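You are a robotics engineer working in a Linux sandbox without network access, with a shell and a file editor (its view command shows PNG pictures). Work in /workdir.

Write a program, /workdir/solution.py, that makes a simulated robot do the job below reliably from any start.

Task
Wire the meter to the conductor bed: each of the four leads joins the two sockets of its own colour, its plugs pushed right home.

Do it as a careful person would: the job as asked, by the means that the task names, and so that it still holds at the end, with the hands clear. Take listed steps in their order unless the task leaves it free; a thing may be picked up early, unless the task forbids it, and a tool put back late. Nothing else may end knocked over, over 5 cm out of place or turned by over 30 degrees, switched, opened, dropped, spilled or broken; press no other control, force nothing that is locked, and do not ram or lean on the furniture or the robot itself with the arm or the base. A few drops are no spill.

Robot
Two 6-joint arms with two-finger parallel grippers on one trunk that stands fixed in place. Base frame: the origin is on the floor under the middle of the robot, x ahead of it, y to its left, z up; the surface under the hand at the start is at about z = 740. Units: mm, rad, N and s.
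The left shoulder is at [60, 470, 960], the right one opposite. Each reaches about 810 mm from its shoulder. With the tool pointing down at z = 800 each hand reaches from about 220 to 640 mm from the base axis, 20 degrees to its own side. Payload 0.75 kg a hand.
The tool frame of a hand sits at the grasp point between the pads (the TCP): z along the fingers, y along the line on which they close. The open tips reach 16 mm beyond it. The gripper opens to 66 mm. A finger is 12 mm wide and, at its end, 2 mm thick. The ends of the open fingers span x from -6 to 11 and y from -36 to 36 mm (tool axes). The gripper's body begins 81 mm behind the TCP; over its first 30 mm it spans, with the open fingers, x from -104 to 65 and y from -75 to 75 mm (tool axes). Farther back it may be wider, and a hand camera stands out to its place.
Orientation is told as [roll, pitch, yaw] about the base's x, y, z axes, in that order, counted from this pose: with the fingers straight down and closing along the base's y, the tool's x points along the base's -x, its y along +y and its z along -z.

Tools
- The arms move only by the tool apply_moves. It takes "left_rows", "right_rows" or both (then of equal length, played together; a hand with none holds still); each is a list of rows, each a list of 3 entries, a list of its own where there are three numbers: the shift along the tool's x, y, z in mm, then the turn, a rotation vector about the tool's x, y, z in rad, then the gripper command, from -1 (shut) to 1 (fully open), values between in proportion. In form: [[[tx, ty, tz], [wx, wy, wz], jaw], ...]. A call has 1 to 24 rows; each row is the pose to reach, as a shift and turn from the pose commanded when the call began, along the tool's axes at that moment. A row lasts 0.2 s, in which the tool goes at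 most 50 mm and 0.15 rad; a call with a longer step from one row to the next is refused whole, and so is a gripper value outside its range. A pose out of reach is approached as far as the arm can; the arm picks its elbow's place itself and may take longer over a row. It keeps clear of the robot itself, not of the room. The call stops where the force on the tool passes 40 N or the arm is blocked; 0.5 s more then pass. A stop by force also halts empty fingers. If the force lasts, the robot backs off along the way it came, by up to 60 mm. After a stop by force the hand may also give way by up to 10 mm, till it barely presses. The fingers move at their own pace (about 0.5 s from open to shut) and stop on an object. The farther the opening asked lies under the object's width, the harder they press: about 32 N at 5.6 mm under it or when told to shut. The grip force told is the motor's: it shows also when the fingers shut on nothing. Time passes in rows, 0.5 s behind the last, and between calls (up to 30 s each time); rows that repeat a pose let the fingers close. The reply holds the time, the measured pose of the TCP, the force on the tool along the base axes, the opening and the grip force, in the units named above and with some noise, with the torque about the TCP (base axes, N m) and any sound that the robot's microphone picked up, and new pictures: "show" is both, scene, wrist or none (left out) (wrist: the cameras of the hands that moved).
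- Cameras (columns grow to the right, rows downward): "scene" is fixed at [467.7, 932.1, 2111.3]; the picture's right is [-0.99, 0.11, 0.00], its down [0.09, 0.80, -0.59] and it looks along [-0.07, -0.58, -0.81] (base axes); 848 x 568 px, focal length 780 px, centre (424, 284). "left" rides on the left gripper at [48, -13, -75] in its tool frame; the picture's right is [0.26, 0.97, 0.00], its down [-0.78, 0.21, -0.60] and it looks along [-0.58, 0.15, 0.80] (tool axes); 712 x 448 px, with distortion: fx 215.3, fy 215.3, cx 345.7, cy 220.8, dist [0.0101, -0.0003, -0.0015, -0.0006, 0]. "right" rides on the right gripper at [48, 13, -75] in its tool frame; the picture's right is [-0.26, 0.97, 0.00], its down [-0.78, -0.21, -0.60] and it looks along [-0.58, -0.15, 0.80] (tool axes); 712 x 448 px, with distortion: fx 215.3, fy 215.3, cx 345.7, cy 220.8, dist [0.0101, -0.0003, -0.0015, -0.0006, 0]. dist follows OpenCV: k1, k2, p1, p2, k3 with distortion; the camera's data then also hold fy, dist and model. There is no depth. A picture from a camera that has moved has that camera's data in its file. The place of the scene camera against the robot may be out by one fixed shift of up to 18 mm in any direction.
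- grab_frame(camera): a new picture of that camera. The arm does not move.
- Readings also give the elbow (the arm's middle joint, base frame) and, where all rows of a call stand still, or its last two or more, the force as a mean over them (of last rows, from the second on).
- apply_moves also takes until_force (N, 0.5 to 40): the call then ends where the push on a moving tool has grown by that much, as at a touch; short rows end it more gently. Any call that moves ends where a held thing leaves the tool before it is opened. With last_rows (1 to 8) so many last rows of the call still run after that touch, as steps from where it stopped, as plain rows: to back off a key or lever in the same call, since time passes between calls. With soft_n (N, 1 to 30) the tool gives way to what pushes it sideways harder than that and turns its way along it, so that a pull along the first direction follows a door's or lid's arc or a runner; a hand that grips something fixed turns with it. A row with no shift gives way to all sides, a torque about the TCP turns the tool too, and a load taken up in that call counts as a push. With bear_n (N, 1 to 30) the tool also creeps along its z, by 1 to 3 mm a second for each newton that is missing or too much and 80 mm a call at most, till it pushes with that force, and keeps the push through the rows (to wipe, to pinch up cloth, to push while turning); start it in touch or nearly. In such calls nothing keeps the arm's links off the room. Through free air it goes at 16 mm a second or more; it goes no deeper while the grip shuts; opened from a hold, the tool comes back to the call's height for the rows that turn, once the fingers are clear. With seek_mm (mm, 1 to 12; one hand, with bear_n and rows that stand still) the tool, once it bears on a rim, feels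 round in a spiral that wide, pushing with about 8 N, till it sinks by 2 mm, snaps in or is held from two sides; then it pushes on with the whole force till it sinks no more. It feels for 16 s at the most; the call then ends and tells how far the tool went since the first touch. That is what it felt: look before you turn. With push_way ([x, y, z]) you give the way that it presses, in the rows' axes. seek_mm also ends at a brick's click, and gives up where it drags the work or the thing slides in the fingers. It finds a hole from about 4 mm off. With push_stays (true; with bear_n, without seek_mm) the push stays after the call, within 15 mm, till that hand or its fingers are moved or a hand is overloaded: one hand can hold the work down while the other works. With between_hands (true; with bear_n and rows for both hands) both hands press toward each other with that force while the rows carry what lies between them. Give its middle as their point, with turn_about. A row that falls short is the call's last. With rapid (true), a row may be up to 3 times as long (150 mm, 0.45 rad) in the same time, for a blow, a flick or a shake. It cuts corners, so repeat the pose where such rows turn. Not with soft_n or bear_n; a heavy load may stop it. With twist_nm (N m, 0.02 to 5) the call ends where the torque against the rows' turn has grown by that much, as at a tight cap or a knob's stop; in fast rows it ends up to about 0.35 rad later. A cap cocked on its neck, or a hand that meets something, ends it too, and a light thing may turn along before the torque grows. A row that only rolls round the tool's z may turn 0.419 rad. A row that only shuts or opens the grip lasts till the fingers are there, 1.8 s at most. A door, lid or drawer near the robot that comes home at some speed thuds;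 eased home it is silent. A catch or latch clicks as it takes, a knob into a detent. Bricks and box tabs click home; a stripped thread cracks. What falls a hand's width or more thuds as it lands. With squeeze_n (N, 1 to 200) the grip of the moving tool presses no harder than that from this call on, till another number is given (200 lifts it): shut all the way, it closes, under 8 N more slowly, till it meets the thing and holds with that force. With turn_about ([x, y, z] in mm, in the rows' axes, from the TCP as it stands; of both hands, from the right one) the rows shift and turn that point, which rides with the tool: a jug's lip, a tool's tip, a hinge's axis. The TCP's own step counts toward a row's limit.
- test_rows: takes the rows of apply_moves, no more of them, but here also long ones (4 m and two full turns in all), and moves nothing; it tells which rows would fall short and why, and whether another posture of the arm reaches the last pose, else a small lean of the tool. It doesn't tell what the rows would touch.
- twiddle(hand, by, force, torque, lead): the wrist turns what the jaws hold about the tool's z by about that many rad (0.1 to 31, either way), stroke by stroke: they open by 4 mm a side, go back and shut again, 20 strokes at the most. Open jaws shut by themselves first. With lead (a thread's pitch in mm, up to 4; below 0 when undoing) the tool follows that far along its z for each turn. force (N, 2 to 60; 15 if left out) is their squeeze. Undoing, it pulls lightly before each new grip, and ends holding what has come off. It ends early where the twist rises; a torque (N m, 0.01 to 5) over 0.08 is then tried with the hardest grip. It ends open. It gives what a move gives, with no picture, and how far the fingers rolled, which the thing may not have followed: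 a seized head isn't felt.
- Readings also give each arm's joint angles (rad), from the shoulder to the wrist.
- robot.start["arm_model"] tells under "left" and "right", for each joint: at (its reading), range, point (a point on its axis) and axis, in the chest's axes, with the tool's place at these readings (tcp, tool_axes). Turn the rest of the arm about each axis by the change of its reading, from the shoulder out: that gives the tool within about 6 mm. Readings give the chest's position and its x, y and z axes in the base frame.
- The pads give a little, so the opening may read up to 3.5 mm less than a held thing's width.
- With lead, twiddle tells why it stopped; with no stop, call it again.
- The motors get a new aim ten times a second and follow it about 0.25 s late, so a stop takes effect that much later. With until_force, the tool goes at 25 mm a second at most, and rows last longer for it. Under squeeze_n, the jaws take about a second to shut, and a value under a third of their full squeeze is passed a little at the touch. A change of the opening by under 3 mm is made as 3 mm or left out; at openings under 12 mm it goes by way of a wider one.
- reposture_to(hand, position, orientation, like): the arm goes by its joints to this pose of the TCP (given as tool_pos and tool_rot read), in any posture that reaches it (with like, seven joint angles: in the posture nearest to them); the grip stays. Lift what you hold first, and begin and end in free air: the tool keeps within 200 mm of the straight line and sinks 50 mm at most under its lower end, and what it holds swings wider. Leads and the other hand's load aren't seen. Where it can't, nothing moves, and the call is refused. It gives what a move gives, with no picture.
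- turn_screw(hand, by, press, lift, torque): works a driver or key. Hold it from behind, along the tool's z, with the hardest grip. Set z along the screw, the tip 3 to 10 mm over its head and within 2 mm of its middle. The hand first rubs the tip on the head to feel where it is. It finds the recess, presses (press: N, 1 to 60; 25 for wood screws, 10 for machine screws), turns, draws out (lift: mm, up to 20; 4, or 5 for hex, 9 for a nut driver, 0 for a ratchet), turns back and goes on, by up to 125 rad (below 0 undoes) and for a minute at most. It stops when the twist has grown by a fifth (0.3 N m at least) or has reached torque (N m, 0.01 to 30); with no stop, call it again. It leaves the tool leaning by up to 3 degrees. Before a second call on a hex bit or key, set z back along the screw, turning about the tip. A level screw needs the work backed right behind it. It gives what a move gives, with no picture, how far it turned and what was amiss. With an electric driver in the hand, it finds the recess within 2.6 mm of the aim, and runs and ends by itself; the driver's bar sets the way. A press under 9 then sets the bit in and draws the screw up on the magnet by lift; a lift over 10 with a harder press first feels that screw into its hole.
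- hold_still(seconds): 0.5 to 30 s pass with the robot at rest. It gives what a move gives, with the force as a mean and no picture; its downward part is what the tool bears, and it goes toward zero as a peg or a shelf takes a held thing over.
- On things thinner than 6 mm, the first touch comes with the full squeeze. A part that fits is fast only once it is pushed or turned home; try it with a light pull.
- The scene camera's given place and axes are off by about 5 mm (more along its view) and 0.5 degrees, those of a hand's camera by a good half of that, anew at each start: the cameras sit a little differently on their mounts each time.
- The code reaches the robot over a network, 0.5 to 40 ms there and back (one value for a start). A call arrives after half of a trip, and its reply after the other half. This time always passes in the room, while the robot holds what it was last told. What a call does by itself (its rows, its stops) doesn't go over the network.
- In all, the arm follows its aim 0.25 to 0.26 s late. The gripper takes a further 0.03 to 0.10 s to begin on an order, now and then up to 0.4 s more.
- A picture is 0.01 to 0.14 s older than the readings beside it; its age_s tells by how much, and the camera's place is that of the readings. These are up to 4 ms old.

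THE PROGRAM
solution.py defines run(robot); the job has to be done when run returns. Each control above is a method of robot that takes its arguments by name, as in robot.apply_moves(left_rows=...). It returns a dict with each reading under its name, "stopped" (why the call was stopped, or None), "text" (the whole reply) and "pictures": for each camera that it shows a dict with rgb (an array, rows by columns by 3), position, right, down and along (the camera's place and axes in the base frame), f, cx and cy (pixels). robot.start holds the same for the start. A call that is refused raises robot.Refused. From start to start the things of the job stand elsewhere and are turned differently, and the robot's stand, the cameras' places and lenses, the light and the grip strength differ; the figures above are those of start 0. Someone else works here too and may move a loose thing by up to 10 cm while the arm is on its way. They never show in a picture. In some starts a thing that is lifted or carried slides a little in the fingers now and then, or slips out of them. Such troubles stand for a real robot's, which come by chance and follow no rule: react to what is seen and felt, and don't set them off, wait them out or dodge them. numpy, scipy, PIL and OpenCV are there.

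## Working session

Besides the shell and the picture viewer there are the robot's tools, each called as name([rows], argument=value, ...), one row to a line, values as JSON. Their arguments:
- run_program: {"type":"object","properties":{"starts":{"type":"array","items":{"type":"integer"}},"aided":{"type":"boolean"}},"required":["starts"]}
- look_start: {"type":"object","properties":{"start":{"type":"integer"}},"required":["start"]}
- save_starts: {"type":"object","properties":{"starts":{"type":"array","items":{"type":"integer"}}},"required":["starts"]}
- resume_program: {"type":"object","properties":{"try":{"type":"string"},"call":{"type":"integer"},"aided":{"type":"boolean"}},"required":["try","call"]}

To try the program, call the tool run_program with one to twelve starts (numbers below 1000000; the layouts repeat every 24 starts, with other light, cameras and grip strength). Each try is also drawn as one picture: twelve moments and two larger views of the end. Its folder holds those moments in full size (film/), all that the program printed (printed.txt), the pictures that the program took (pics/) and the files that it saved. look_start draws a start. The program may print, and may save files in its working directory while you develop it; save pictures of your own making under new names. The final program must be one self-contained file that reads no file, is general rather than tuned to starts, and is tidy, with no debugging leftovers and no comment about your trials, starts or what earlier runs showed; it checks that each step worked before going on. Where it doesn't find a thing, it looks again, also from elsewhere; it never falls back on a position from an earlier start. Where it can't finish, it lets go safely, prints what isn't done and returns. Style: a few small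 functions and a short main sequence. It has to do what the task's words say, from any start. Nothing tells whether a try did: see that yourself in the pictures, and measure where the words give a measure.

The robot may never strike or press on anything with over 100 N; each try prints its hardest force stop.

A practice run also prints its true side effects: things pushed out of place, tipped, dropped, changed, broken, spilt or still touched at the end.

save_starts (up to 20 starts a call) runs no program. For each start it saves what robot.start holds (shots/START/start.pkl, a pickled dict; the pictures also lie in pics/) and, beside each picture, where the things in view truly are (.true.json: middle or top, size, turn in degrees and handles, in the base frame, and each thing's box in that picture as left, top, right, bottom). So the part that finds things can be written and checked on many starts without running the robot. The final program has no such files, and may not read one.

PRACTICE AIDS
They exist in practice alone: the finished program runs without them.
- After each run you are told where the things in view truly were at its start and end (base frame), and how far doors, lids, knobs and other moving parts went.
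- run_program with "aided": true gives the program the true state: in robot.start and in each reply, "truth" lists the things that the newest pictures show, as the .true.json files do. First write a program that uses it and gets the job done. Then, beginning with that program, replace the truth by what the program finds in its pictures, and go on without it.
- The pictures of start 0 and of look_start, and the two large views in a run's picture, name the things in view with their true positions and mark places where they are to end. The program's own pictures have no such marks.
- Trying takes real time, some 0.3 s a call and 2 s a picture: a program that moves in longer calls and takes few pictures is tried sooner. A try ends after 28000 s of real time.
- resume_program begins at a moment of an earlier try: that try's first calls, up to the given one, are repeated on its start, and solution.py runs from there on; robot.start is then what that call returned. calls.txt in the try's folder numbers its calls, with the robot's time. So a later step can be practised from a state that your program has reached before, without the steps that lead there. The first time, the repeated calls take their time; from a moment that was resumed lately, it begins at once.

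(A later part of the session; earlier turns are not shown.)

```bash
cd /workdir && wc -l dev/main.py && sed -n 1,420p dev/main.py
```

```text
843 dev/main.py
"""Wire the meter to the conductor bed: every lead joins the two sockets of its own colour.

Sockets and plugs are found with the hand cameras by fitting their outlines. A plug is taken from the
table, lined up with its socket as seen between the fingers, eased in, pressed home and checked.
"""
from dataclasses import dataclass

import cv2
import numpy as np
from scipy import ndimage
from scipy.optimize import least_squares
from scipy.spatial.transform import Rotation

COLOURS = ("blue", "black", "red", "yellow")
UP = np.array([0.0, 0.0, 1.0])
DOWN = np.diag([-1.0, 1.0, -1.0])
TABLE = 740.0
PLATE_X, PLATE_Z = 180.0, 830.0  # front and top of the robot's own base plate
CASE_HEIGHT = 105.0

# Plug: pin length, and radius against the distance behind its shoulder. Socket: the coloured ring's radii.
PIN, BARREL = 16.0, 6.4
PROFILE = ([0.0, 29.5, 32.5, 44.0], [BARREL, BARREL, 4.2, 2.7])
RING_OUTER, RING_INNER = 11.0, 5.0

# One finger in tool axes, y counted from its pad: corners of its hull, and the edges that its camera sees.
FINGER = np.array([(-1.5, 0, 16), (7.5, 0, 16), (7.5, 2, 16), (-17.7, 4.8, -24), (17, 18, -24), (-30, 7.5, -48),
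                   (27, 5.5, -46), (25, 26, -46), (-30, 36, -60), (20, 26, -66), (-30, 7, -80)])
FINGER_EDGES = np.array([[(-17.7, 4.8, -24), (-1.5, 0, 16)], [(0, 0, 16), (6, 0, 16)],
                         [(7.4, 4.3, 16), (11.1, 13.8, -4)]])
PALM = np.array([(-35, 75, -81), (35, 75, -81), (-104, 30, -81), (65, 30, -81)])

# The grip: the fingers lean towards the pin, so that their knuckles stay clear of the socket's panel.
LEAN = np.radians(22)
GRIP = np.array([0.9, 0.0, 11.8])
BEHIND = 17.0
OPEN, WIDE = 26.0, 66.0

# The six moving joints: their places in the readings, their friction (rad) and their give (rad per N mm).
JOINTS = [0, 1, 3, 4, 5, 6]
FRICTION = np.array([2.0, 15.0, 8.0, 3.0, 4.5, 4.0]) / 1000
GIVE = 1 / np.array([250e3, 250e3, 500e3, 180e3, 180e3, 180e3])
import pickle  #DBG
np.set_printoptions(precision=2, suppress=True, linewidth=220)  #DBG
DBG = dict(file=None, n=0, arm=None)  #DBG
def log(*a):  #DBG
    DBG["file"] = DBG["file"] or open("log.txt", "w")  #DBG
    print(f"{DBG['arm'].reply['time']:.0f}" if DBG["arm"] else "", *a, file=DBG["file"], flush=True)  #DBG
def truth(arm, colour, near):  #DBG
    t = [(t["centre"], t["tilt"]) for t in arm.reply.get("truth", []) if t["name"].startswith(colour) and "plug" in t["name"]]  #DBG
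    return min(t, key=lambda t: np.linalg.norm(t[0] - near)) if t else ""  #DBG


class Setback(Exception):
    """A step did not work out."""


@dataclass(eq=False)
class Thing:
    """A plug (at its shoulder, way of its pin) or a socket (at its mouth, way into it)."""
    colour: str
    at: np.ndarray
    way: np.ndarray
    seen_by: object = None
    cost: float = 0.0
    gap: float = None  # of a socket: how far its plug stands out; None while it is empty


# ---------------------------------------------------------------- geometry

def unit(v):
    return v / np.linalg.norm(v, axis=-1, keepdims=True)


def turn(v):
    return Rotation.from_rotvec(v).as_matrix()


def turn_of(R):
    return Rotation.from_matrix(R).as_rotvec()


def heading(yaw, pitch=0.0):
    return np.array([np.cos(yaw) * np.cos(pitch), np.sin(yaw) * np.cos(pitch), np.sin(pitch)])


def angles(way):
    return np.arctan2(way[1], way[0]), np.arcsin(way[2])


def lattice(*ranges):
    return np.stack(np.meshgrid(*ranges, indexing="ij"), -1).reshape(-1, len(ranges)).astype(float)


def around(size, step):
    return np.arange(-(size // step), size // step + 1) * step


def hand_axes(yaw, lean=0.0, roll=0.0, pitch=0.0):
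    """Tool axes for a pin of this yaw and pitch: the fingers lean towards the pin and are rolled about it."""
    return turn(yaw * UP) @ Rotation.from_euler("yxy", [-lean, roll, -pitch]).as_matrix() @ DOWN


def pin_way(lean):
    return np.array([-np.cos(lean), 0.0, np.sin(lean)])


def both_sides(points):
    return np.r_[points, points * [1, -1, 1]]


def lookup(image, uv):
    return ndimage.map_coordinates(image, [uv[..., 1], uv[..., 0]], order=1)


# ---------------------------------------------------------------- pictures

class View:
    """A hand camera's picture with its place, its colours and the part that the fingers leave free."""

    def __init__(self, picture, p, R, width, offset):
        self.p, self.R, self.width = p, R, width
        self.eye = np.array(picture["position"], float) - R @ offset
        self.axes = Rotation.from_matrix([picture[k] for k in ("right", "down", "along")]).as_matrix()
        self.focal = np.array([picture["f"], picture.get("fy", picture["f"])])
        self.centre = np.array([picture["cx"], picture["cy"]])
        self.dist = picture.get("dist", np.zeros(5))
        rgb = np.asarray(picture["rgb"], float)
        free = np.ones(rgb.shape[:2], np.uint8)
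        for finger in np.split(both_sides(FINGER + [0, width / 2, 0]), 2):
            cv2.fillConvexPoly(free, cv2.convexHull(self.project(p + finger @ R.T).round().astype(np.int32)), 0)
        self.free = cv2.erode(free, np.ones((5, 5)), borderValue=0).astype(float)
        red, green, blue = tone = np.moveaxis(rgb / self.table_colour(rgb), 2, 0)
        light = tone.max(0)
        self.tint = {"blue": blue - 1.3 * red, "red": red - green, "yellow": green - blue}
        self.mask = {c: np.clip(tint / np.maximum(light, 0.3) / 0.35 - 0.65, 0, 1) for c, tint in self.tint.items()}
        shade = light / cv2.morphologyEx(light + 0.01, cv2.MORPH_CLOSE, np.ones((55, 55)))
        self.mask["black"] = np.clip((0.68 - shade) / 0.25, 0, 1) * (1 - np.max(list(self.mask.values()), 0))
        self.tint["black"] = -np.minimum(light, 0.7)
        self.rgb, self.lasts = rgb, []  #DBG

    def table_colour(self, rgb):
        uv = self.project(lattice(np.arange(230, 500, 4), around(500, 4), [TABLE]))
        uv = uv[lookup(self.free, uv) > 0.5].astype(int)
        seen = rgb[uv[:, 1], uv[:, 0]] if len(uv) > 20 else rgb[self.free > 0]
        return np.median(seen[seen.sum(1) >= 0.75 * np.percentile(seen.sum(1), 95)], 0) + 1e-3

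    def project(self, points):
        ahead = (points - self.eye) @ self.axes.T
        x, y = np.moveaxis(np.clip(ahead[..., :2] / np.maximum(ahead[..., 2:], 1e-3), -4, 4), -1, 0)
        r = np.minimum(x * x + y * y, 9)
        k1, k2, p1, p2, k3 = self.dist
        gain = 1 + r * (k1 + r * (k2 + r * k3))
        return np.stack([x * gain + 2 * p1 * x * y + p2 * (r + 2 * x * x),
                         y * gain + 2 * p2 * x * y + p1 * (r + 2 * y * y)], -1) * self.focal + self.centre

    def shows(self, colour, points):
        """Per point: 0.5 where the colour shows, -0.5 where it does not, 0 where the point is hidden."""
        return lookup((self.mask[colour] - 0.5) * self.free, self.project(points))

    def match(self, colour, inside, outside):
        return self.shows(colour, inside).mean(-1) - self.shows(colour, outside).mean(-1)


def find_edges(image, uv, along, reach):
    """Where the image falls most steeply across an outline: the places, the normals and the steepness."""
    normal = along[:, ::-1] * [-1, 1]
    steps = around(reach + 3, 0.25)
    line = uv[:, None] + steps[:, None] * normal[:, None]
    cut = sum(lookup(image, line + k * along[:, None]) for k in (-1, 0, 1)) / 3
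    fall = -4 * ndimage.gaussian_filter1d(cut, 3, axis=1, order=1)
    best = np.argmax(fall[:, 12:-12], 1) + 12
    before, peak, after = (fall[np.arange(len(uv)), best + k] for k in (-1, 0, 1))
    shift = steps[best] + 0.125 * np.clip((before - after) / np.minimum(before - 2 * peak + after, -1e-6), -2, 2)
    return uv + shift[:, None] * normal, normal, peak


def fit(view, colour, outline, start, spread, reaches, prior=None, masked=True):
    """Adjust the parameters of an outline to the picture; gives them and the share of the outline that fits."""
    x = np.array(start, float)
    prior = x.copy() if prior is None else prior
    for reach in reaches:
        points, ways = outline(x)
        uv = view.project(points)
        along = unit(view.project(points + 0.1 * ways) - uv + 1e-9)
        found, normal, steep = find_edges(view.tint[colour], uv, along, reach)
        seen = (np.minimum(lookup(view.free, found), lookup(view.free, uv)) > 0.9) | (not masked)
        if seen.sum() < 8:
            return x, 0.0
        used = seen & (steep > max(0.015, 0.25 * np.percentile(steep[seen], 80)))

        def misses(x):
            return ((view.project(outline(x)[0]) - found) * normal).sum(1)[used]

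        def residuals(x):
            miss = misses(x)
            return np.r_[miss / (1 + (5 * miss / reach) ** 2) ** 0.25, 0.4 * (x - prior) / spread]

        x = least_squares(residuals, x, x_scale=spread, max_nfev=12).x
    view.lasts.append((view.project(outline(x)[0]), found, used, 0))  #DBG
    return x, (abs(misses(x)) < 0.8).sum() / max(seen.sum(), 0.5 * len(seen))


def finger_outline(view, offset):
    first, last = FINGER_EDGES[:, 0], FINGER_EDGES[:, 1]
    points = np.linspace(first, last, 11)[1:-1].reshape(-1, 3) + [0, view.width / 2, 0]
    ways = np.tile(unit(last - first), (9, 1))
    return view.p + (both_sides(points) + offset) @ view.R.T, np.r_[-ways, ways * [1, -1, 1]] @ view.R.T


def plug_outline(eye, at, way):
    """Points and directions of a plug's silhouette: the rim of its shoulder, then its sides from there on."""
    side = unit(np.cross(way, eye - at))
    front = np.cross(side, way)
    ahead = (eye - at) @ way
    arc = np.radians(np.linspace(-50, 50, 9))[:, None]
    rim = at + BARREL * (np.sin(arc) * side - np.sign(ahead) * np.cos(arc) * front)
    rim_ways = np.sin(arc) * front + np.sign(ahead) * np.cos(arc) * side
    back = np.repeat(np.r_[np.linspace(2.5, 28, 12), 30.3, 31.5, np.linspace(34.5, 42, 5)], 2)[:, None]
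    sign = np.resize([-1, 1], back.shape)
    radius = np.interp(back, *PROFILE)
    slope = (radius - np.interp(back + 0.1, *PROFILE)) / 0.1
    cos = np.clip((radius + slope * (ahead + back)) / ((eye - at) @ front), -0.95, 0.95)
    out = cos * front + sign * np.sqrt(1 - cos ** 2) * side
    return np.r_[rim, at - back * way + radius * out], np.r_[rim_ways, sign * (way + slope * out)]


def circle(at, way, radius, degrees):
    side = unit(np.cross(UP, way))
    arc = np.radians(degrees)[:, None]
    out = np.cos(arc) * side + np.sin(arc) * np.cross(way, side)
    return at + radius * out, np.cross(out, way)


def ring_outline(at, way, swell):
    outer, outer_ways = circle(at, way, RING_OUTER + swell, np.arange(0, 360, 10))
    inner, inner_ways = circle(at, way, RING_INNER - swell, np.arange(0, 360, 20))
    return np.r_[outer, inner], np.r_[outer_ways, -inner_ways]


def plug_marks(view, at, way, marks):
    """Points given as (ahead of the shoulder, beside the axis), for many poses of a plug at once."""
    way = np.broadcast_to(way, at.shape)
    return at[:, None] + np.asarray(marks) @ np.stack([way, unit(np.cross(way, view.eye - at))], 1)


def plug_match(view, colour, at, way):
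    inside = np.r_[lattice((-3, -10, -17, -24), (-4, 0, 4)), lattice((-33, -38, -43, -48), [0])]
    outside = np.r_[lattice((-3, -13, -23), (-10, 10)), lattice((-37, -44), (-7, 7)), lattice((9, 14, 20), (-4, 4))]
    return view.match(colour, plug_marks(view, at, way, inside), plug_marks(view, at, way, outside))


def crowding(view, plug):
    """How much of the place for the fingertips is taken by cords or other plugs, from 0 to 1."""
    beside = plug_marks(view, plug.at[None], plug.way, lattice(around(12, 2) - BEHIND, (-17, -14, -11, 11, 14, 17)))
    across = plug_marks(view, plug.at[None], plug.way, lattice(np.arange(-28, 0, 2), (-3, 0, 3)))
    taken = sum((view.shows(colour, beside) > 0.1).mean() for colour in COLOURS)
    taken += sum((view.shows(colour, across) > 0.1).mean() for colour in COLOURS if colour != plug.colour)
    return min(1.0, 5 * taken)


def lying_plugs(view, colour, spots):
    """The plugs of a colour that lie on the table at any of the spots."""
    spots = spots[view.shows(colour, spots[:, None] + lattice((-2.5, 2.5), (-2.5, 2.5), [0])).min(1) > 0.1]
    ways = [heading(yaw) for yaw in np.arange(0, 2 * np.pi, np.pi / 16)]
    scores = np.array([plug_match(view, colour, spots + 15 * way, way) for way in ways])
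    plugs = []
    while len(spots) and scores.max() > 0.65:
        w, k = np.unravel_index(scores.argmax(), scores.shape)
        x, quality = fit(view, colour, lambda x: plug_outline(view.eye, x[:3], heading(*x[3:])),
                         [*spots[k] + 15 * ways[w], *angles(ways[w])], [15, 15, 15, 0.5, 0.05], (6, 4, 2, 2))
        if quality > 0.5 and abs(x[2] - spots[k, 2]) < 8 + 0.12 * np.linalg.norm(x[:3] - view.eye):
            plugs.append(Thing(colour, x[:3], heading(*x[3:])))
            plugs[-1].cost = 60 * crowding(view, plugs[-1]) + 40 * (1 - quality)
            plugs[-1].dbg = np.array([quality, scores.max(), crowding(view, plugs[-1])])  #DBG
        offsets = spots - spots[k]
        scores[:, (abs(offsets @ ways[w]) < 25) & (abs(offsets @ np.cross(UP, ways[w])) < 8)] = 0
    return plugs


def find_rings(view, colour, spots, way, doubt=0.1):
    """The empty sockets of a colour at any of the spots, the clearest first."""
    marks = [circle(0, way, radius, np.arange(0, 360, step))[0] for radius, step in ((8, 30), (14.5, 30), (3.5, 90))]
    spots = spots[view.shows(colour, spots[:, None] + marks[0][::3]).max(1) > 0]
    scores = view.match(colour, spots[:, None] + marks[0], spots[:, None] + np.vstack(marks[1:]))
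    while len(spots) and scores.max() > 0.35:
        best = spots[scores.argmax()]
        x, quality = fit(view, colour, lambda x: ring_outline(x[:3], heading(*x[3:5]), x[5]),
                         [*best, *angles(way), 0], [15, 15, 15, doubt, doubt, 0.3], (4, 3, 2))
        view.ring = np.array([quality, scores.max(), x[5]])  #DBG
        if quality > 0.7:
            yield Thing(colour, x[:3], heading(*x[3:5]))
        scores[np.linalg.norm(np.cross(spots - best, unit(best - view.eye)), axis=1) < 15] = 0


def held_plug(view, colour, before=None):
    """The plug between the fingers in tool axes, or None."""
    def pose(x):
        way = pin_way(LEAN + x[3]) + [0, x[4], 0]
        return GRIP + x[0] * way + [0, x[1], -x[2]], way

    def seen_pose(x):
        at, way = pose(x)
        return view.p + view.R @ at, view.R @ way

    starts = lattice(np.arange(2, 32, 2), [0], np.arange(-4, 9, 2), np.radians(around(45, 5)), [0])
    at, way = np.array([seen_pose(x) for x in starts]).transpose(1, 0, 2)
    scores = plug_match(view, colour, at, way)
    if scores.max() < 0.45:
        return None
    usual = np.array([BEHIND, 0, 0, 0, 0])
    fits = [fit(view, colour, lambda x: plug_outline(view.eye, *seen_pose(x)), start, [8, 1, 2, 0.15, 0.03],
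                (5, 3, 2, 2), usual) for start in (usual, starts[scores.argmax()])]
    x, quality = max(fits, key=lambda found: found[1] - 0.3 * abs(found[0][3]))
    view.held = np.r_[x, quality, scores.max()]  #DBG
    return Thing(colour, *pose(x)) if quality > 0.6 else None


def seated_plug(view, socket):
    """The plug that sticks in a socket and how far it stands out, or None."""
    def outline(x):
        way = heading(*x[3:5])
        points, ways = plug_outline(view.eye, x[:3], way)
        arc, arc_ways = circle(x[:3] + x[5] * way, way, RING_OUTER, np.arange(-10, 191, 10))
        return np.r_[points[19:], arc], np.r_[ways[19:], arc_ways]

    spots = socket.at + lattice(np.arange(-16, 9, 2), around(16, 2), around(16, 4))
    scores = plug_match(view, socket.colour, spots, socket.way)
    if scores.max() < 0.5:
        return None
    x, quality = max((fit(view, socket.colour, outline, [*spots[scores.argmax()], *angles(socket.way), gap],
                          [15, 15, 15, 0.1, 0.03, 8], (6, 4, 2, 2)) for gap in (0, 7)), key=lambda found: found[1])
    view.seated = np.r_[x, quality, scores.max()]  #DBG
    mouth = x[:3] + x[5] * heading(*x[3:5])
    if quality < 0.65 or np.linalg.norm(mouth - socket.at) > 22:
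        return None
    return Thing(socket.colour, x[:3], heading(*x[3:5]), gap=x[5])


# ---------------------------------------------------------------- arms

class Arm:
    """One arm. Its joints sag and stick, so each is aimed beyond the angle at which it is to stop."""

    def __init__(self, robot, side):
        self.robot, self.side, self.sign = robot, side, 1 if side == "left" else -1
        model, chest = robot.start["arm_model"][side], np.array(robot.start["chest position"])
        self.zero, self.range, self.axes = (np.array(model[key])[JOINTS] for key in ("at", "range", "axis"))
        self.axes = unit(self.axes)
        self.points = np.array(model["point"])[JOINTS] + chest
        self.tcp = np.array(model["tcp"]) + chest
        self.tool = Rotation.from_matrix(np.transpose(model["tool_axes"])).as_matrix()
        self.note(robot.start)
        self.aim = self.q - 0.6 * self.lag(self.q)
        self.jaw, self.offset, self.parked, self.other = self.width, np.zeros(3), False, None

    def note(self, reply):
        self.reply = reply
        self.p = np.array(reply[self.side + "_tool_pos"], float)
        self.R = Rotation.from_euler("xyz", reply[self.side + "_tool_rot"]).as_matrix() @ DOWN
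        self.q = self.solve(self.p, self.R, np.array(reply[self.side + "_joint angles"])[JOINTS])[0]
        self.width = reply[self.side + "_width"]
        DBG["arm"] = self  #DBG

    def pose(self, q):
        """Place, axes and Jacobian of the tool."""
        R, shift, axes, points = np.eye(3), np.zeros(3), [], []
        for step, axis, point in zip(turn(self.axes * (q - self.zero)[:, None]), self.axes, self.points):
            axes.append(R @ axis)
            points.append(R @ point + shift)
            shift, R = R @ (point - step @ point) + shift, R @ step
        p = R @ self.tcp + shift
        return p, R @ self.tool, np.c_[np.cross(axes, p - np.array(points)), 200 * np.array(axes)].T

    def solve(self, p, R, q):
        for _ in range(25):
            at, axes, J = self.pose(q)
            miss = np.r_[p - at, 200 * turn_of(R @ axes.T)]
            if np.linalg.norm(miss) < 0.01:
                break
            step = np.linalg.solve(J.T @ J + np.eye(6), J.T @ miss)
            q = np.clip(q + step * min(1, 0.3 / abs(step).max()), *self.range.T)
        return q, np.linalg.norm(miss) < 1

    def route(self, q, p, R, step, swing):
        """Joint angles along the straight way to a pose, turning the way round that the wrist allows."""
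        ends = []
        for at, axes in (self.pose(q)[:2], (p, R)):
            lean, roll, yaw = Rotation.from_matrix(axes @ DOWN).as_euler("yxz")
            ends.append(np.r_[at, (yaw + np.pi + self.sign * 0.8) % (2 * np.pi) - np.pi - self.sign * 0.8, -lean, roll])
        change = ends[1] - ends[0]
        count = int(max(np.linalg.norm(change[:3]) / step, np.linalg.norm(change[3:]) / swing)) + 1
        route = []
        for pose in np.linspace(*ends, count + 1)[1:]:
            q, reached = self.solve(pose[:3], hand_axes(*pose[3:]), q)
            route.append(q)
        return route if reached else None

    def ease(self, p, R):
        """How freely the arm moves at a pose: 0 out of reach, 55 at best."""
        route = self.route(self.zero, p, R, 150, 0.6)
        if route is None or abs(route[-1][:, None] - self.range).min() < 0.08:
            return 0.0
        return min(55.0, np.linalg.svd(self.pose(route[-1])[2], compute_uv=False)[-1])

    def lag(self, q, way=0.0):
        stretch = np.linalg.norm((self.pose(q)[0] - self.points[0])[:2])
        return np.array([0, 0.027 + 5e-5 * (stretch - 450), 0, 0, 0, 0]) - way * FRICTION

    def send(self, aims, show="none"):
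        if not self.other.parked and not self.parked:
            self.other.park()
        fine = [self.aim]
        for aim in aims:
            change = self.pose(aim)[2] @ (aim - fine[-1])
            count = int(max(np.linalg.norm(change[:3]) / 40, np.linalg.norm(change[3:]) / 25)) + 1
            fine += list(np.linspace(fine[-1], aim, count + 1)[1:])
        for first in range(1, len(fine), 24):
            p0, R0, _ = self.pose(self.aim)
            batch = fine[first:first + 24]
```

```bash
cd /workdir && sed -n 420,1100p dev/main.py
```

```text
            batch = fine[first:first + 24]
            rows = [[(R0.T @ (p - p0)).tolist(), turn_of(R0.T @ R).tolist(), self.jaw / 33 - 1]
                    for p, R, _ in map(self.pose, batch)]
            last = first + 24 >= len(fine)
            self.note(self.robot.apply_moves(**{self.side + "_rows": rows}, show=show if last else "none"))
            self.aim = batch[-1]
            if self.reply["stopped"]:
                log("STOP", self.reply["stopped"], self.p)  #DBG
                self.aim = self.q - self.lag(self.q)
                raise Setback("the move was stopped")

    def go(self, p, R, step=24, show="none"):
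        route = self.route(self.q, p, R, step, 0.1)
        if route is None:
            raise Setback("the place is out of reach")
        rest, aim, way, aims = self.q, self.aim, np.zeros(6), []
        for q in route:
            moves = (abs(q - rest) > 0.0012) | ((q - rest) * way > 0)
            way, rest = np.where(moves, np.sign(q - rest), way), np.where(moves, q, rest)
            aim = np.where(moves, q - self.lag(q, way), aim)
            aims.append(aim)
        self.send(aims + [aim], show)
        self.aim = aim + 0.6 * np.clip(self.q - rest, -0.02, 0.02)

    def press(self, way, force):
        """Load the joints so that the tool pushes with this force, and slides along the way if it can."""
        J = self.pose(self.q)[2]
        motion = np.linalg.solve(J, np.r_[way, 0, 0, 0])
        aim = self.q - self.lag(self.q, np.clip(2000 * motion, -1, 1)) + GIVE * (J[:3].T @ force)
        self.send(list(np.linspace(self.aim, aim, 4)[1:]) + [aim] * 2)

    def relax(self):
        self.send([self.q - self.lag(self.q)] * 2)

    def grip(self, jaw):
        self.jaw = jaw
        self.send([self.aim] * 3)

    def holds(self):
        return self.jaw == 0 and self.width > 8

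    def view(self):
        width = self.width + 1.4 * self.holds()
        return View(self.reply["pictures"][self.side], self.p, self.R, width, self.offset)

    def look(self, p, R, step=24):
        self.go(p, R, step, "wrist")
        return self.view()

    def park(self):
        self.parked = True
        if self.p[2] < TABLE + 130:
            self.go(np.r_[np.clip(self.p[0] - 20, 260, 440), self.p[1], TABLE + 140], self.R)
        self.go(np.array([320, 340 * self.sign, TABLE + 220]), hand_axes(0))

    def find_fingers(self):
        """Learn how the camera sits on its mount from where the open fingers show."""
        view = self.view()
        starts = [np.zeros(3), [-5, 0, 6], [5, 0, -6]]
        self.offset = max((fit(view, "black", lambda x: finger_outline(view, x), start, [10, 10, 10],
                               (20, 12, 6, 3, 2), np.zeros(3), masked=False) for start in starts), key=lambda f: f[1])[0]


# ---------------------------------------------------------------- planning

def nearest(things, at):
    return min(things, key=lambda thing: np.linalg.norm(thing.at - at))


def before_panels(p, sockets, room):
    """The place nearest to p that leaves this room in front of the panels."""
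    socket = nearest(sockets, p)
    p = p - max(0, room - (socket.at - p) @ socket.way) * socket.way
    return np.r_[max(p[0], PLATE_X + 65), p[1:]]


def clearance(p, R, sockets):
    """The least room between the open hand and the panels, the plugs in them and the robot's plate."""
    corners = np.r_[FINGER + [0, OPEN / 2, 0], PALM]
    points = p + both_sides(np.r_[corners, (corners + corners[2]) / 2]) @ R.T
    rooms = [np.maximum(points[:, 0] - PLATE_X, points[:, 2] - PLATE_Z)]
    panel = nearest(sockets, p)
    rooms.append(np.maximum((panel.at - points) @ panel.way, points[:, 2] - TABLE - CASE_HEIGHT))
    for socket in sockets:
        if socket.gap is not None:
            for back in (10, 30, 50):
                rooms.append(np.linalg.norm(points - socket.at + back * socket.way, axis=1) - 12)
    return np.min(rooms)


def grip_pose(plug, lean, roll):
    """The tool pose in which the fingertips are just on the table on both sides of a lying plug."""
    R = hand_axes(angles(plug.way)[0], lean, roll)
    depth = (BARREL - (BARREL + 2) * abs(np.sin(roll))) / np.cos(roll)
    lowest = FINGER[1] if lean > 0 else FINGER[0]
    hold = np.array([FINGER[1, 0] / 2 + FINGER[0, 0] / 2, 0, 16])
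    upward = np.array([-np.sin(lean), 0, -np.cos(lean)])
    hold = hold + ((lowest - hold) @ upward + depth) * upward
    return plug.at - BEHIND * plug.way - R @ hold, R


def plan_grip(arm, plug, sockets):
    """The cost, lean and roll of the best grip on a lying plug; the cost is endless where there is none."""
    options = []
    for lean, roll in lattice(np.degrees([LEAN]).tolist() + [8, -8], around(30, 10)):
        pose = grip_pose(plug, *np.radians([lean, roll]))
        cost = abs(roll) + 2 * abs(np.degrees(LEAN) - lean) + 3 * max(0, 15 - clearance(*pose, sockets))
        options.append((cost, *np.radians([lean, roll])))
    best = (np.inf, LEAN, 0.0)
    for cost, lean, roll in sorted(options):
        if cost < best[0]:
            ease = arm.ease(*grip_pose(plug, lean, roll))
            best = min(best, (cost + max(0, 35 - ease) if ease > 12 else np.inf, lean, roll))
    return best


def plan_roll(arm, at, way):
    """The roll with which the arm best holds a plug in a pose, and the ease of it."""
    options = []
    for roll in np.radians(around(30, 10)):
        R = hand_axes(angles(way)[0], LEAN, roll)
        options.append((arm.ease(at - R @ (GRIP + BEHIND * pin_way(LEAN)), R) - 35 * abs(roll), roll))
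    return max(options)


def choose_job(arms, plugs, sockets):
    """The arm, plug and socket to take on next; the socket is None where the plug must first change hands."""
    jobs = []
    for plug in plugs:
        empty = [socket for socket in sockets if socket.colour == plug.colour and socket.gap is None]
        for arm in arms if empty else []:
            cost = plan_grip(arm, plug, sockets)[0] + plug.cost - 0.5 * plug.at[0]
            cost += 0.1 * np.linalg.norm(plug.at[:2] - arm.points[0, :2])
            ease, socket = max(((plan_roll(arm, s.at, s.way)[0], s) for s in empty), key=lambda pair: pair[0])
            if cost < np.inf:
                jobs.append((cost, arm, plug, socket) if ease > 15 else (cost + 150, arm, plug, None))
    return min(jobs, key=lambda job: job[0])[1:] if jobs else None


def clear_spot(views, near):
    """A place and yaw for a plug in the middle of the table, clear of whatever the views show."""
    places = lattice(np.arange(290, 411, 10), around(30, 10), [TABLE + BARREL])
    patch = lattice(around(60, 4), around(48, 4), [0])
    weight = np.exp(-(patch[:, 0] / 40) ** 2 - (patch[:, 1] / 28) ** 2)
    taken = sum((view.shows(colour, places[:, None] + patch) > 0) @ weight for view in views for colour in COLOURS)
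    return places[np.argmin(taken + 0.01 * np.linalg.norm(places - near, axis=1))]


# ---------------------------------------------------------------- looking

def inspect(arm, socket):
    """Look at a socket from close by: note where it is and how far a plug in it stands out."""
    R = hand_axes(angles(socket.way)[0], LEAN, plan_roll(arm, socket.at, socket.way)[1])
    arm.jaw, arm.parked = WIDE, False
    for side, height in ((0, 40), (12, 55), (-12, 30)):
        p = socket.at - 55 * socket.way + [0, side, height]
        view = arm.look(np.r_[p[:2], max(p[2], TABLE + 70)], R)
        plug = seated_plug(view, socket) if socket.seen_by else None
        spots = socket.at + lattice(around(20, 20), around(36, 2), around(36, 2))
        ring = None if plug else next(find_rings(view, socket.colour, spots, socket.way), None)
        log("inspect", arm.side, socket.colour, socket.at, "seated", getattr(view, "seated", None), "ring", ring and (ring.at, ring.way, view.ring), truth(arm, socket.colour, socket.at) if plug else "")  #DBG
        if plug:
            socket.at, socket.gap, socket.seen_by = plug.at + plug.gap * plug.way, plug.gap, arm
            return True
        if ring:
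            socket.at, socket.way, socket.gap, socket.seen_by = ring.at, ring.way, None, arm
            return True
    return False


def handiest(arms, socket):
    return max(arms, key=lambda arm: arm.sign * socket.at[1])


def find_sockets(arms):
    sockets = []
    spots = lattice((480, 520, 560), around(480, 2), np.arange(TABLE + 10, TABLE + 80, 2))
    for x, y, z in ((400, 170, 160), (380, 280, 130), (380, 60, 130), (340, 170, 180)):
        for arm in arms:
            if len(sockets) == 2 * len(COLOURS):
                return sockets
            arm.jaw, arm.parked = 0, False
            view = arm.look(np.array([x, y * arm.sign, TABLE + z]), hand_axes(0, np.radians(40)))
            rings = [ring for colour in COLOURS for ring in find_rings(view, colour, spots, heading(0))]
            for ring in sorted(rings, key=lambda ring: -arm.sign * ring.at[1]):
                known = [socket.at for socket in sockets if socket.colour == ring.colour]
                new = len(known) < 2 and all(np.linalg.norm(at - ring.at) > 80 for at in known)
                if new and plan_roll(arm, ring.at, ring.way)[0] > 25 and inspect(arm, ring):
                    sockets.append(ring)
    return sockets


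def survey(arm, sockets, wide=False):
    """The loose plugs on the arm's side of the table, and the views that showed them."""
    colours = {socket.colour for socket in sockets if socket.gap is None}
    spots = lattice(np.arange(PLATE_X, 580, 2), around(520, 2), [TABLE + BARREL])
    arm.jaw, arm.parked = 0, False
    plugs, views = [], []
    for x, y in ((430, 300), (290, 300), (270, 40), (380, 40)) if wide else ((420, 120), (295, 120)):
        view = arm.look(np.array([x, y * arm.sign, TABLE + 200]), hand_axes(0, np.radians(8 if x > 400 else 0)))
        views.append(view)
        for plug in (plug for colour in sorted(colours) for plug in lying_plugs(view, colour, spots)):
            ray = unit(plug.at - view.eye)
            stuck = any(s.colour == plug.colour and s.gap is not None and plug.way @ s.way > 0.9 and
                        np.linalg.norm(np.cross(s.at - view.eye, ray)) < 40 for s in sockets)
            plug.at = view.eye + ray * (TABLE + BARREL - view.eye[2]) / ray[2]
            plug.way, plug.seen_by = heading(angles(plug.way)[0]), arm
            plug.cost += 0.15 * np.linalg.norm(plug.at - view.eye)
            if not stuck and plug.at[0] < nearest(sockets, plug.at).at[0] + 45:
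                plugs.append(plug)
    log("survey", arm.side, [(p.colour, p.at[:2].round(), round(np.degrees(angles(p.way)[0])), p.dbg) for p in plugs])  #DBG
    return plugs, views


def find_again(view, plug, span):
    spots = plug.at - 15 * plug.way + lattice(around(span, 2), around(span, 2), [0])
    found = lying_plugs(view, plug.colour, spots)
    log("  again", span, [(p.at, round(np.degrees(angles(p.way)[0])), p.dbg) for p in found], truth(DBG["arm"], plug.colour, plug.at))  #DBG
    return nearest(found, plug.at) if found else None


# ---------------------------------------------------------------- handling

def hover_over(arm, plug, sockets):
    """Find a plug again from above it, also where it has been moved meanwhile."""
    for height, span in ((65, 60), (130, 130), (65, 60), (65, 60)):
        p, R = grip_pose(plug, *plan_grip(arm, plug, sockets)[1:])
        p = before_panels(np.r_[p[:2] - 15 * plug.way[:2], TABLE + 18 + height], sockets, 55)
        found = find_again(arm.look(p, R), plug, span)
        if found and height < 100 and np.linalg.norm(found.at - plug.at) < 45:
            return found
        if not found and height > 100:
            break
        if found:
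            plug = Thing(plug.colour, np.r_[found.at[:2], TABLE + BARREL], found.way)
    raise Setback("the plug is not where it was seen")


def pick_up(arm, plug, sockets):
    """Take a plug from the table; gives its pose in tool axes."""
    arm.jaw, arm.parked = OPEN, False
    plug = hover_over(arm, plug, sockets)
    cost, lean, roll = plan_grip(arm, plug, sockets)
    log("  grip", round(cost), np.degrees([lean, roll]), "room", round(clearance(*grip_pose(plug, lean, roll), sockets)))  #DBG
    upward = np.array([-np.sin(lean), 0, -np.cos(lean)])
    for _ in range(3):
        p, R = grip_pose(plug, lean, roll)
        found = find_again(arm.look(p + R @ upward * (20 + 13 * abs(roll)), R, 12), plug, 24)
        if not found:
            raise Setback("the plug was lost from sight")
        settled, plug = np.linalg.norm(found.at - plug.at) < 8, found
        if settled:
            break
    p, R = grip_pose(plug, lean, roll)
    arm.go(p - 1.5 * UP, R, 5)
    log("  down", arm.p - p, arm.reply[arm.side + "_force"])  #DBG
    arm.grip(0)
    log("  shut", arm.p - p, arm.width)  #DBG
    if not arm.holds():
        raise Setback("the fingers missed the plug")
    arm.go(arm.p + R @ upward * 14 - 10 * plug.way, R, 8)
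    view = arm.look(before_panels(np.r_[arm.p[:2], TABLE + 80], sockets, 95), R)
    held = held_plug(view, plug.colour)
    log("  held", getattr(view, "held", None), arm.width)  #DBG
    return held


def lean_of(held):
    return np.arctan2(held.way[2], -held.way[0])


def sits_well(arm, held):
    """Whether the plug alone is in the fingers, straight and with enough of it standing out."""
    if held is None or not arm.holds() or arm.width > 12.6:
        return False
    ahead = (held.at - GRIP) @ held.way
    low = (held.at - GRIP - ahead * held.way)[2]
    return 9.5 < ahead < 26 and low < 3.5 and -0.17 < lean_of(held) - LEAN < 0.25


def lay_down(arm, held, spot):
    """Lay the plug on the table, its pin towards the panels."""
    lean = np.clip(lean_of(held), -0.3, 0.7) if held else LEAN
    R = hand_axes(0, lean, plan_roll(arm, spot, heading(0))[1] / 2)
    corners = both_sides(FINGER[:3] + [0, BARREL, 0])
    if held:
        corners = np.r_[corners, [held.at + back * held.way - R.T @ UP * BARREL for back in (0, -30)]]
    p = np.r_[spot[:2], TABLE + 1 - (corners @ R.T)[:, 2].min()]
    arm.go(p + 55 * UP, R)
    arm.go(p, R, 10)
    arm.grip(OPEN)
    arm.go(p + 60 * UP, R, 12)


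def pin_at(held, socket, R, gap, side=0.0, high=0.0):
    """The tool's place with the pin's tip this far in front of a socket."""
    tip = socket.at - gap * socket.way + side * np.cross(UP, socket.way) + high * UP
    return tip - R @ (held.at + PIN * held.way)


def depth(arm, held, socket):
    return (arm.p + arm.R @ (held.at + PIN * held.way) - socket.at) @ socket.way


def sight(arm, held, socket, R, gap, sides):
    """From in front of the socket, measure it and the held plug in one picture; gives the plug."""
    for side in sides:
        view = arm.look(pin_at(held, socket, R, gap, side), R, 10)
        held = held_plug(view, socket.colour)
        spots = socket.at + lattice([0], around(18, 1.5), around(18, 1.5))
        ring = next(find_rings(view, socket.colour, spots, socket.way, 0.03), None)
        log("  sight", gap, side, "held", getattr(view, "held", None), "ring", ring and ring.at, getattr(view, "ring", None), "tip-ring", ring and held and view.p + view.R @ (held.at + PIN * held.way) - ring.at, held and view.R @ held.way - socket.way, truth(arm, socket.colour, socket.at))  #DBG
        if not sits_well(arm, held):
            raise Setback("the plug has shifted in the fingers")
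        if ring:
            socket.at = ring.at
            return held
    raise Setback("the socket does not show between the fingers")


def enter(arm, held, socket, R, side, high):
    """Bring the pin to the socket and let it slide in under a light push; gives whether it did."""
    arm.go(pin_at(held, socket, R, 3, side, high), R, 5)
    e1 = arm.p + arm.R @ (held.at + PIN * held.way) - socket.at  #DBG
    arm.go(pin_at(held, socket, R, -4, side, high), R, 3)
    steps = [arm.p + arm.R @ (held.at + PIN * held.way) - socket.at]  #DBG
    for force in (6 * socket.way - 2 * UP, 11 * socket.way):
        arm.press(socket.way, force)
        steps.append(arm.p + arm.R @ (held.at + PIN * held.way) - socket.at)  #DBG
    log("  enter", side, high, e1, *steps, arm.reply[arm.side + "_force"])  #DBG
    return depth(arm, held, socket) > 7


def press_home(arm, held, socket):
    """Push until the plug goes no further, then let go of it."""
    for force in (16, 21, 21, 21, 21):
        before = depth(arm, held, socket)
        arm.press(socket.way, force * socket.way)
        log("  press", force, arm.p + arm.R @ (held.at + PIN * held.way) - socket.at, arm.reply[arm.side + "_force"])  #DBG
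        if force > 20 and depth(arm, held, socket) < before + 0.4:
            break
    arm.relax()
    if depth(arm, held, socket) < 10:
        raise Setback("the plug does not go in")
    arm.grip(OPEN)
    arm.go(arm.p - 40 * arm.R[:, 2], arm.R, 8)
    socket.gap = 0.0
    inspect(arm, socket)


def plug_in(arm, held, socket):
    roll = plan_roll(arm, socket.at, socket.way)[1]
    yaw, pitch = angles(socket.way)
    R = hand_axes(yaw, lean_of(held), roll, pitch)
    arm.go(pin_at(held, socket, R, 60, high=25), R)
    for side, high in ((0, 1), (0, 1), (0, -1), (1.5, 2), (-1.5, 2), (0, 4), (1.5, -1), (-1.5, -1)):
        held = sight(arm, held, socket, R, 45, (0, 14, -14))
        R = hand_axes(yaw, lean_of(held), roll, pitch)
        held = sight(arm, held, socket, R, 20, (0, 4, -4))
        if enter(arm, held, socket, R, side, high):
            return press_home(arm, held, socket)
        arm.relax()
    raise Setback("the pin does not find the socket")


def recover(arm, sockets, spot):
    """After a setback: back away, lay down whatever is held and lift the open hand."""
    for _ in range(3):
        try:
            arm.relax()
            if not arm.holds():
                arm.grip(OPEN)
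            if arm.p[2] > TABLE + 35:
                arm.go(before_panels(arm.p, sockets, 75), arm.R, 8)
            arm.go(np.r_[arm.p[:2] - 40 * arm.R[:2, 2], max(arm.p[2], TABLE + 80)], arm.R, 12)
            if arm.holds():
                lay_down(arm, None, spot)
            return
        except Setback:
            continue


def run(robot):
    arms = left, right = Arm(robot, "left"), Arm(robot, "right")
    left.other, right.other = right, left
    for arm in arms:
        arm.find_fingers()
        log(arm.side, arm.offset)  #DBG
    sockets = find_sockets(arms)
    plugs, views = [], {}
    for arm in arms:
        found, views[arm] = survey(arm, sockets)
        plugs += found
    for _ in range(24):
        if all(socket.gap is not None for socket in sockets):
            break
        job = choose_job(arms, plugs, sockets)
        if job is None:
            plugs = survey(left, sockets, True)[0] + survey(right, sockets, True)[0]
            if not plugs:
                break
            continue
        arm, plug, socket = job
        log("JOB", arm.side, plug.colour, plug.at, "->", socket and socket.at)  #DBG
        spot = clear_spot(views[left] + views[right], plug.at)
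        try:
            if socket and socket.seen_by is not arm:
                inspect(arm, socket)
            held = pick_up(arm, plug, sockets)
            if socket and sits_well(arm, held):
                plug_in(arm, held, socket)
            else:
                log("  lay down", spot)  #DBG
                lay_down(arm, held, spot)
        except Setback as error:
            log("SETBACK", error)  #DBG
            recover(arm, sockets, spot)
        found, views[arm] = survey(arm, sockets)
        plugs = found + [p for p in plugs if p.seen_by is not arm and p.colour != plug.colour]
    for socket in sorted(sockets, key=lambda s: s.at[1]):
        inspect(handiest(arms, socket), socket)
    for arm in arms:
        arm.park()
    print("gaps", [(s.colour, s.gap and round(s.gap, 1)) for s in sockets])  #DBG
```

```bash
cd /workdir && cat dev/build.py dev/util.py dev/grid.py && python3 dev/build.py && ls runs | tail -5
```

```text
import sys
s=open('/workdir/dev/main.py').read()
if 'final' in sys.argv: s=''.join(l for l in s.splitlines(True) if not l.rstrip().endswith('#DBG'))
open('/workdir/solution.py','w').write(s)
import sys;sys.path.insert(0,'dev')
from grid import grid
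np.set_printoptions(precision=2,suppress=True,linewidth=200)
def mkview(r,side,shift=np.zeros(3)):
    R=Rotation.from_euler('xyz',r[side+'_tool_rot']).as_matrix()@DOWN
    return View(r['pictures'][side],np.array(r[side+'_tool_pos']),R,r[side+'_width'],shift)
def calib(r,side):
    v=mkview(r,side);x,q=fit(v,'black',lambda x:finger_outline(v,x),np.zeros(3),[10,10,10],(20,12,6,3,2),masked=False);return x,q
def draw(v,lasts,crop=None,scale=1,mask=True):
    im=v.rgb[...,::-1].astype(np.uint8).copy()
    if mask:
        for c in cv2.findContours(v.free.astype(np.uint8),cv2.RETR_LIST,cv2.CHAIN_APPROX_NONE)[0]: cv2.polylines(im,[c],True,(255,255,0),1)
    x0,y0,x1,y1=crop or (0,0,712,448);im=cv2.resize(im[y0:y1,x0:x1],None,fx=scale,fy=scale,interpolation=cv2.INTER_CUBIC)
    for uv,found,used,miss in lasts:
        for u,ok in zip(uv,used): cv2.circle(im,tuple((((u-[x0,y0]+.5)*scale-.5)*4).round().astype(int).tolist()),4 if scale<2 else 6,(0,255,0) if ok else (255,0,255),-1,cv2.LINE_AA,2)
    return im
import json
def loadview(f,shift,width):
    d=json.load(open(f[:-4]+'.json'));d['rgb']=cv2.imread(f)[...,::-1]
    s=-1 if 'left' in f else 1
    M=np.array([d['right'],d['down'],d['along']]);T=np.array([[.26*-s,.97,0],[-.78,-.21*s,-.6],[-.58,-.15*s,.8]])
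    R=Rotation.from_matrix(M.T@T).as_matrix();p=np.array(d['position'])-R@[48,13*s,-75]
    return View(d,p,R,width,np.array(shift))
import sys,cv2,numpy as np
def grid(files,out,cols=2,scale=1.0,crop=None):
    ims=[]
    for f in files:
        im=cv2.imread(f) if isinstance(f,str) else f
        if crop: im=im[crop[1]:crop[3],crop[0]:crop[2]]
        im=cv2.resize(im,None,fx=scale,fy=scale,interpolation=cv2.INTER_CUBIC if scale>1 else cv2.INTER_AREA)
        if isinstance(f,str): cv2.putText(im,f.split('/')[-1][:-4],(5,18),0,0.6,(255,0,255),2)
        ims.append(im)
    h=max(i.shape[0] for i in ims);w=max(i.shape[1] for i in ims)
    ims=[cv2.copyMakeBorder(i,0,h-i.shape[0],0,w-i.shape[1],0) for i in ims]
    while len(ims)%cols: ims.append(np.zeros_like(ims[0]))
    cv2.imwrite(out,np.vstack([np.hstack(ims[i:i+cols]) for i in range(0,len(ims),cols)]))
if __name__=='__main__':
    crop=None if sys.argv[4]=='-' else list(map(int,sys.argv[4].split(',')))
    grid(sys.argv[5:],sys.argv[1],int(sys.argv[2]),float(sys.argv[3]),crop)
008_start9
009_start0
010_start0
011_start0
012_start0
```

run_program(starts=[0], aided=true)

```text
start 0: the program ran to its end; ended at 2259 s after 1356 calls; force stops 1, the hardest at 40 N; side effects: none; picture: runs/013_start0/film.png
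truly, at the start (base frame, mm): blue meter lead middle [406.0, 169.0, 743.0]; blue banana plug middle [389.0, 11.0, 746.0], turned 97.0 degrees; blue banana plug middle [443.0, 14.0, 746.0], turned 143.0 degrees; red meter lead middle [227.0, 230.0, 743.0]; red banana plug middle [222.0, 70.0, 746.0], turned 69.0 degrees; red banana plug middle [276.0, 78.0, 746.0], turned 88.0 degrees; black meter lead middle [337.0, -324.0, 744.0]; black banana plug middle [412.0, -182.0, 746.0], turned 54.0 degrees; black banana plug middle [453.0, -215.0, 746.0], turned -171.0 degrees; yellow meter lead middle [335.0, -230.0, 744.0]; yellow banana plug middle [249.0, -94.0, 746.0], turned -153.0 degrees; yellow banana plug middle [300.0, -77.0, 746.0], turned -158.0 degrees
truly, at the end (base frame, mm): blue meter lead middle [338.0, -98.0, 751.0]; blue banana plug middle [358.0, -16.0, 746.0], turned 133.0 degrees; blue banana plug middle [510.0, -26.0, 781.0], turned 96.0 degrees; red meter lead middle [227.0, 230.0, 743.0]; black meter lead middle [242.0, -93.0, 744.0]; black banana plug middle [315.0, 50.0, 746.0], turned 144.0 degrees; black banana plug middle [278.0, 44.0, 746.0], turned 139.0 degrees; yellow meter lead middle [308.0, -212.0, 743.0]; yellow banana plug middle [204.0, -109.0, 746.0], turned -154.0 degrees; yellow banana plug middle [239.0, -57.0, 747.0], turned 50.0 degrees
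gaps [('red', None), ('yellow', None), ('red', None), ('yellow', None), ('blue', np.float64(8.5)), ('black', None), ('black', None), ('blue', None)]
```

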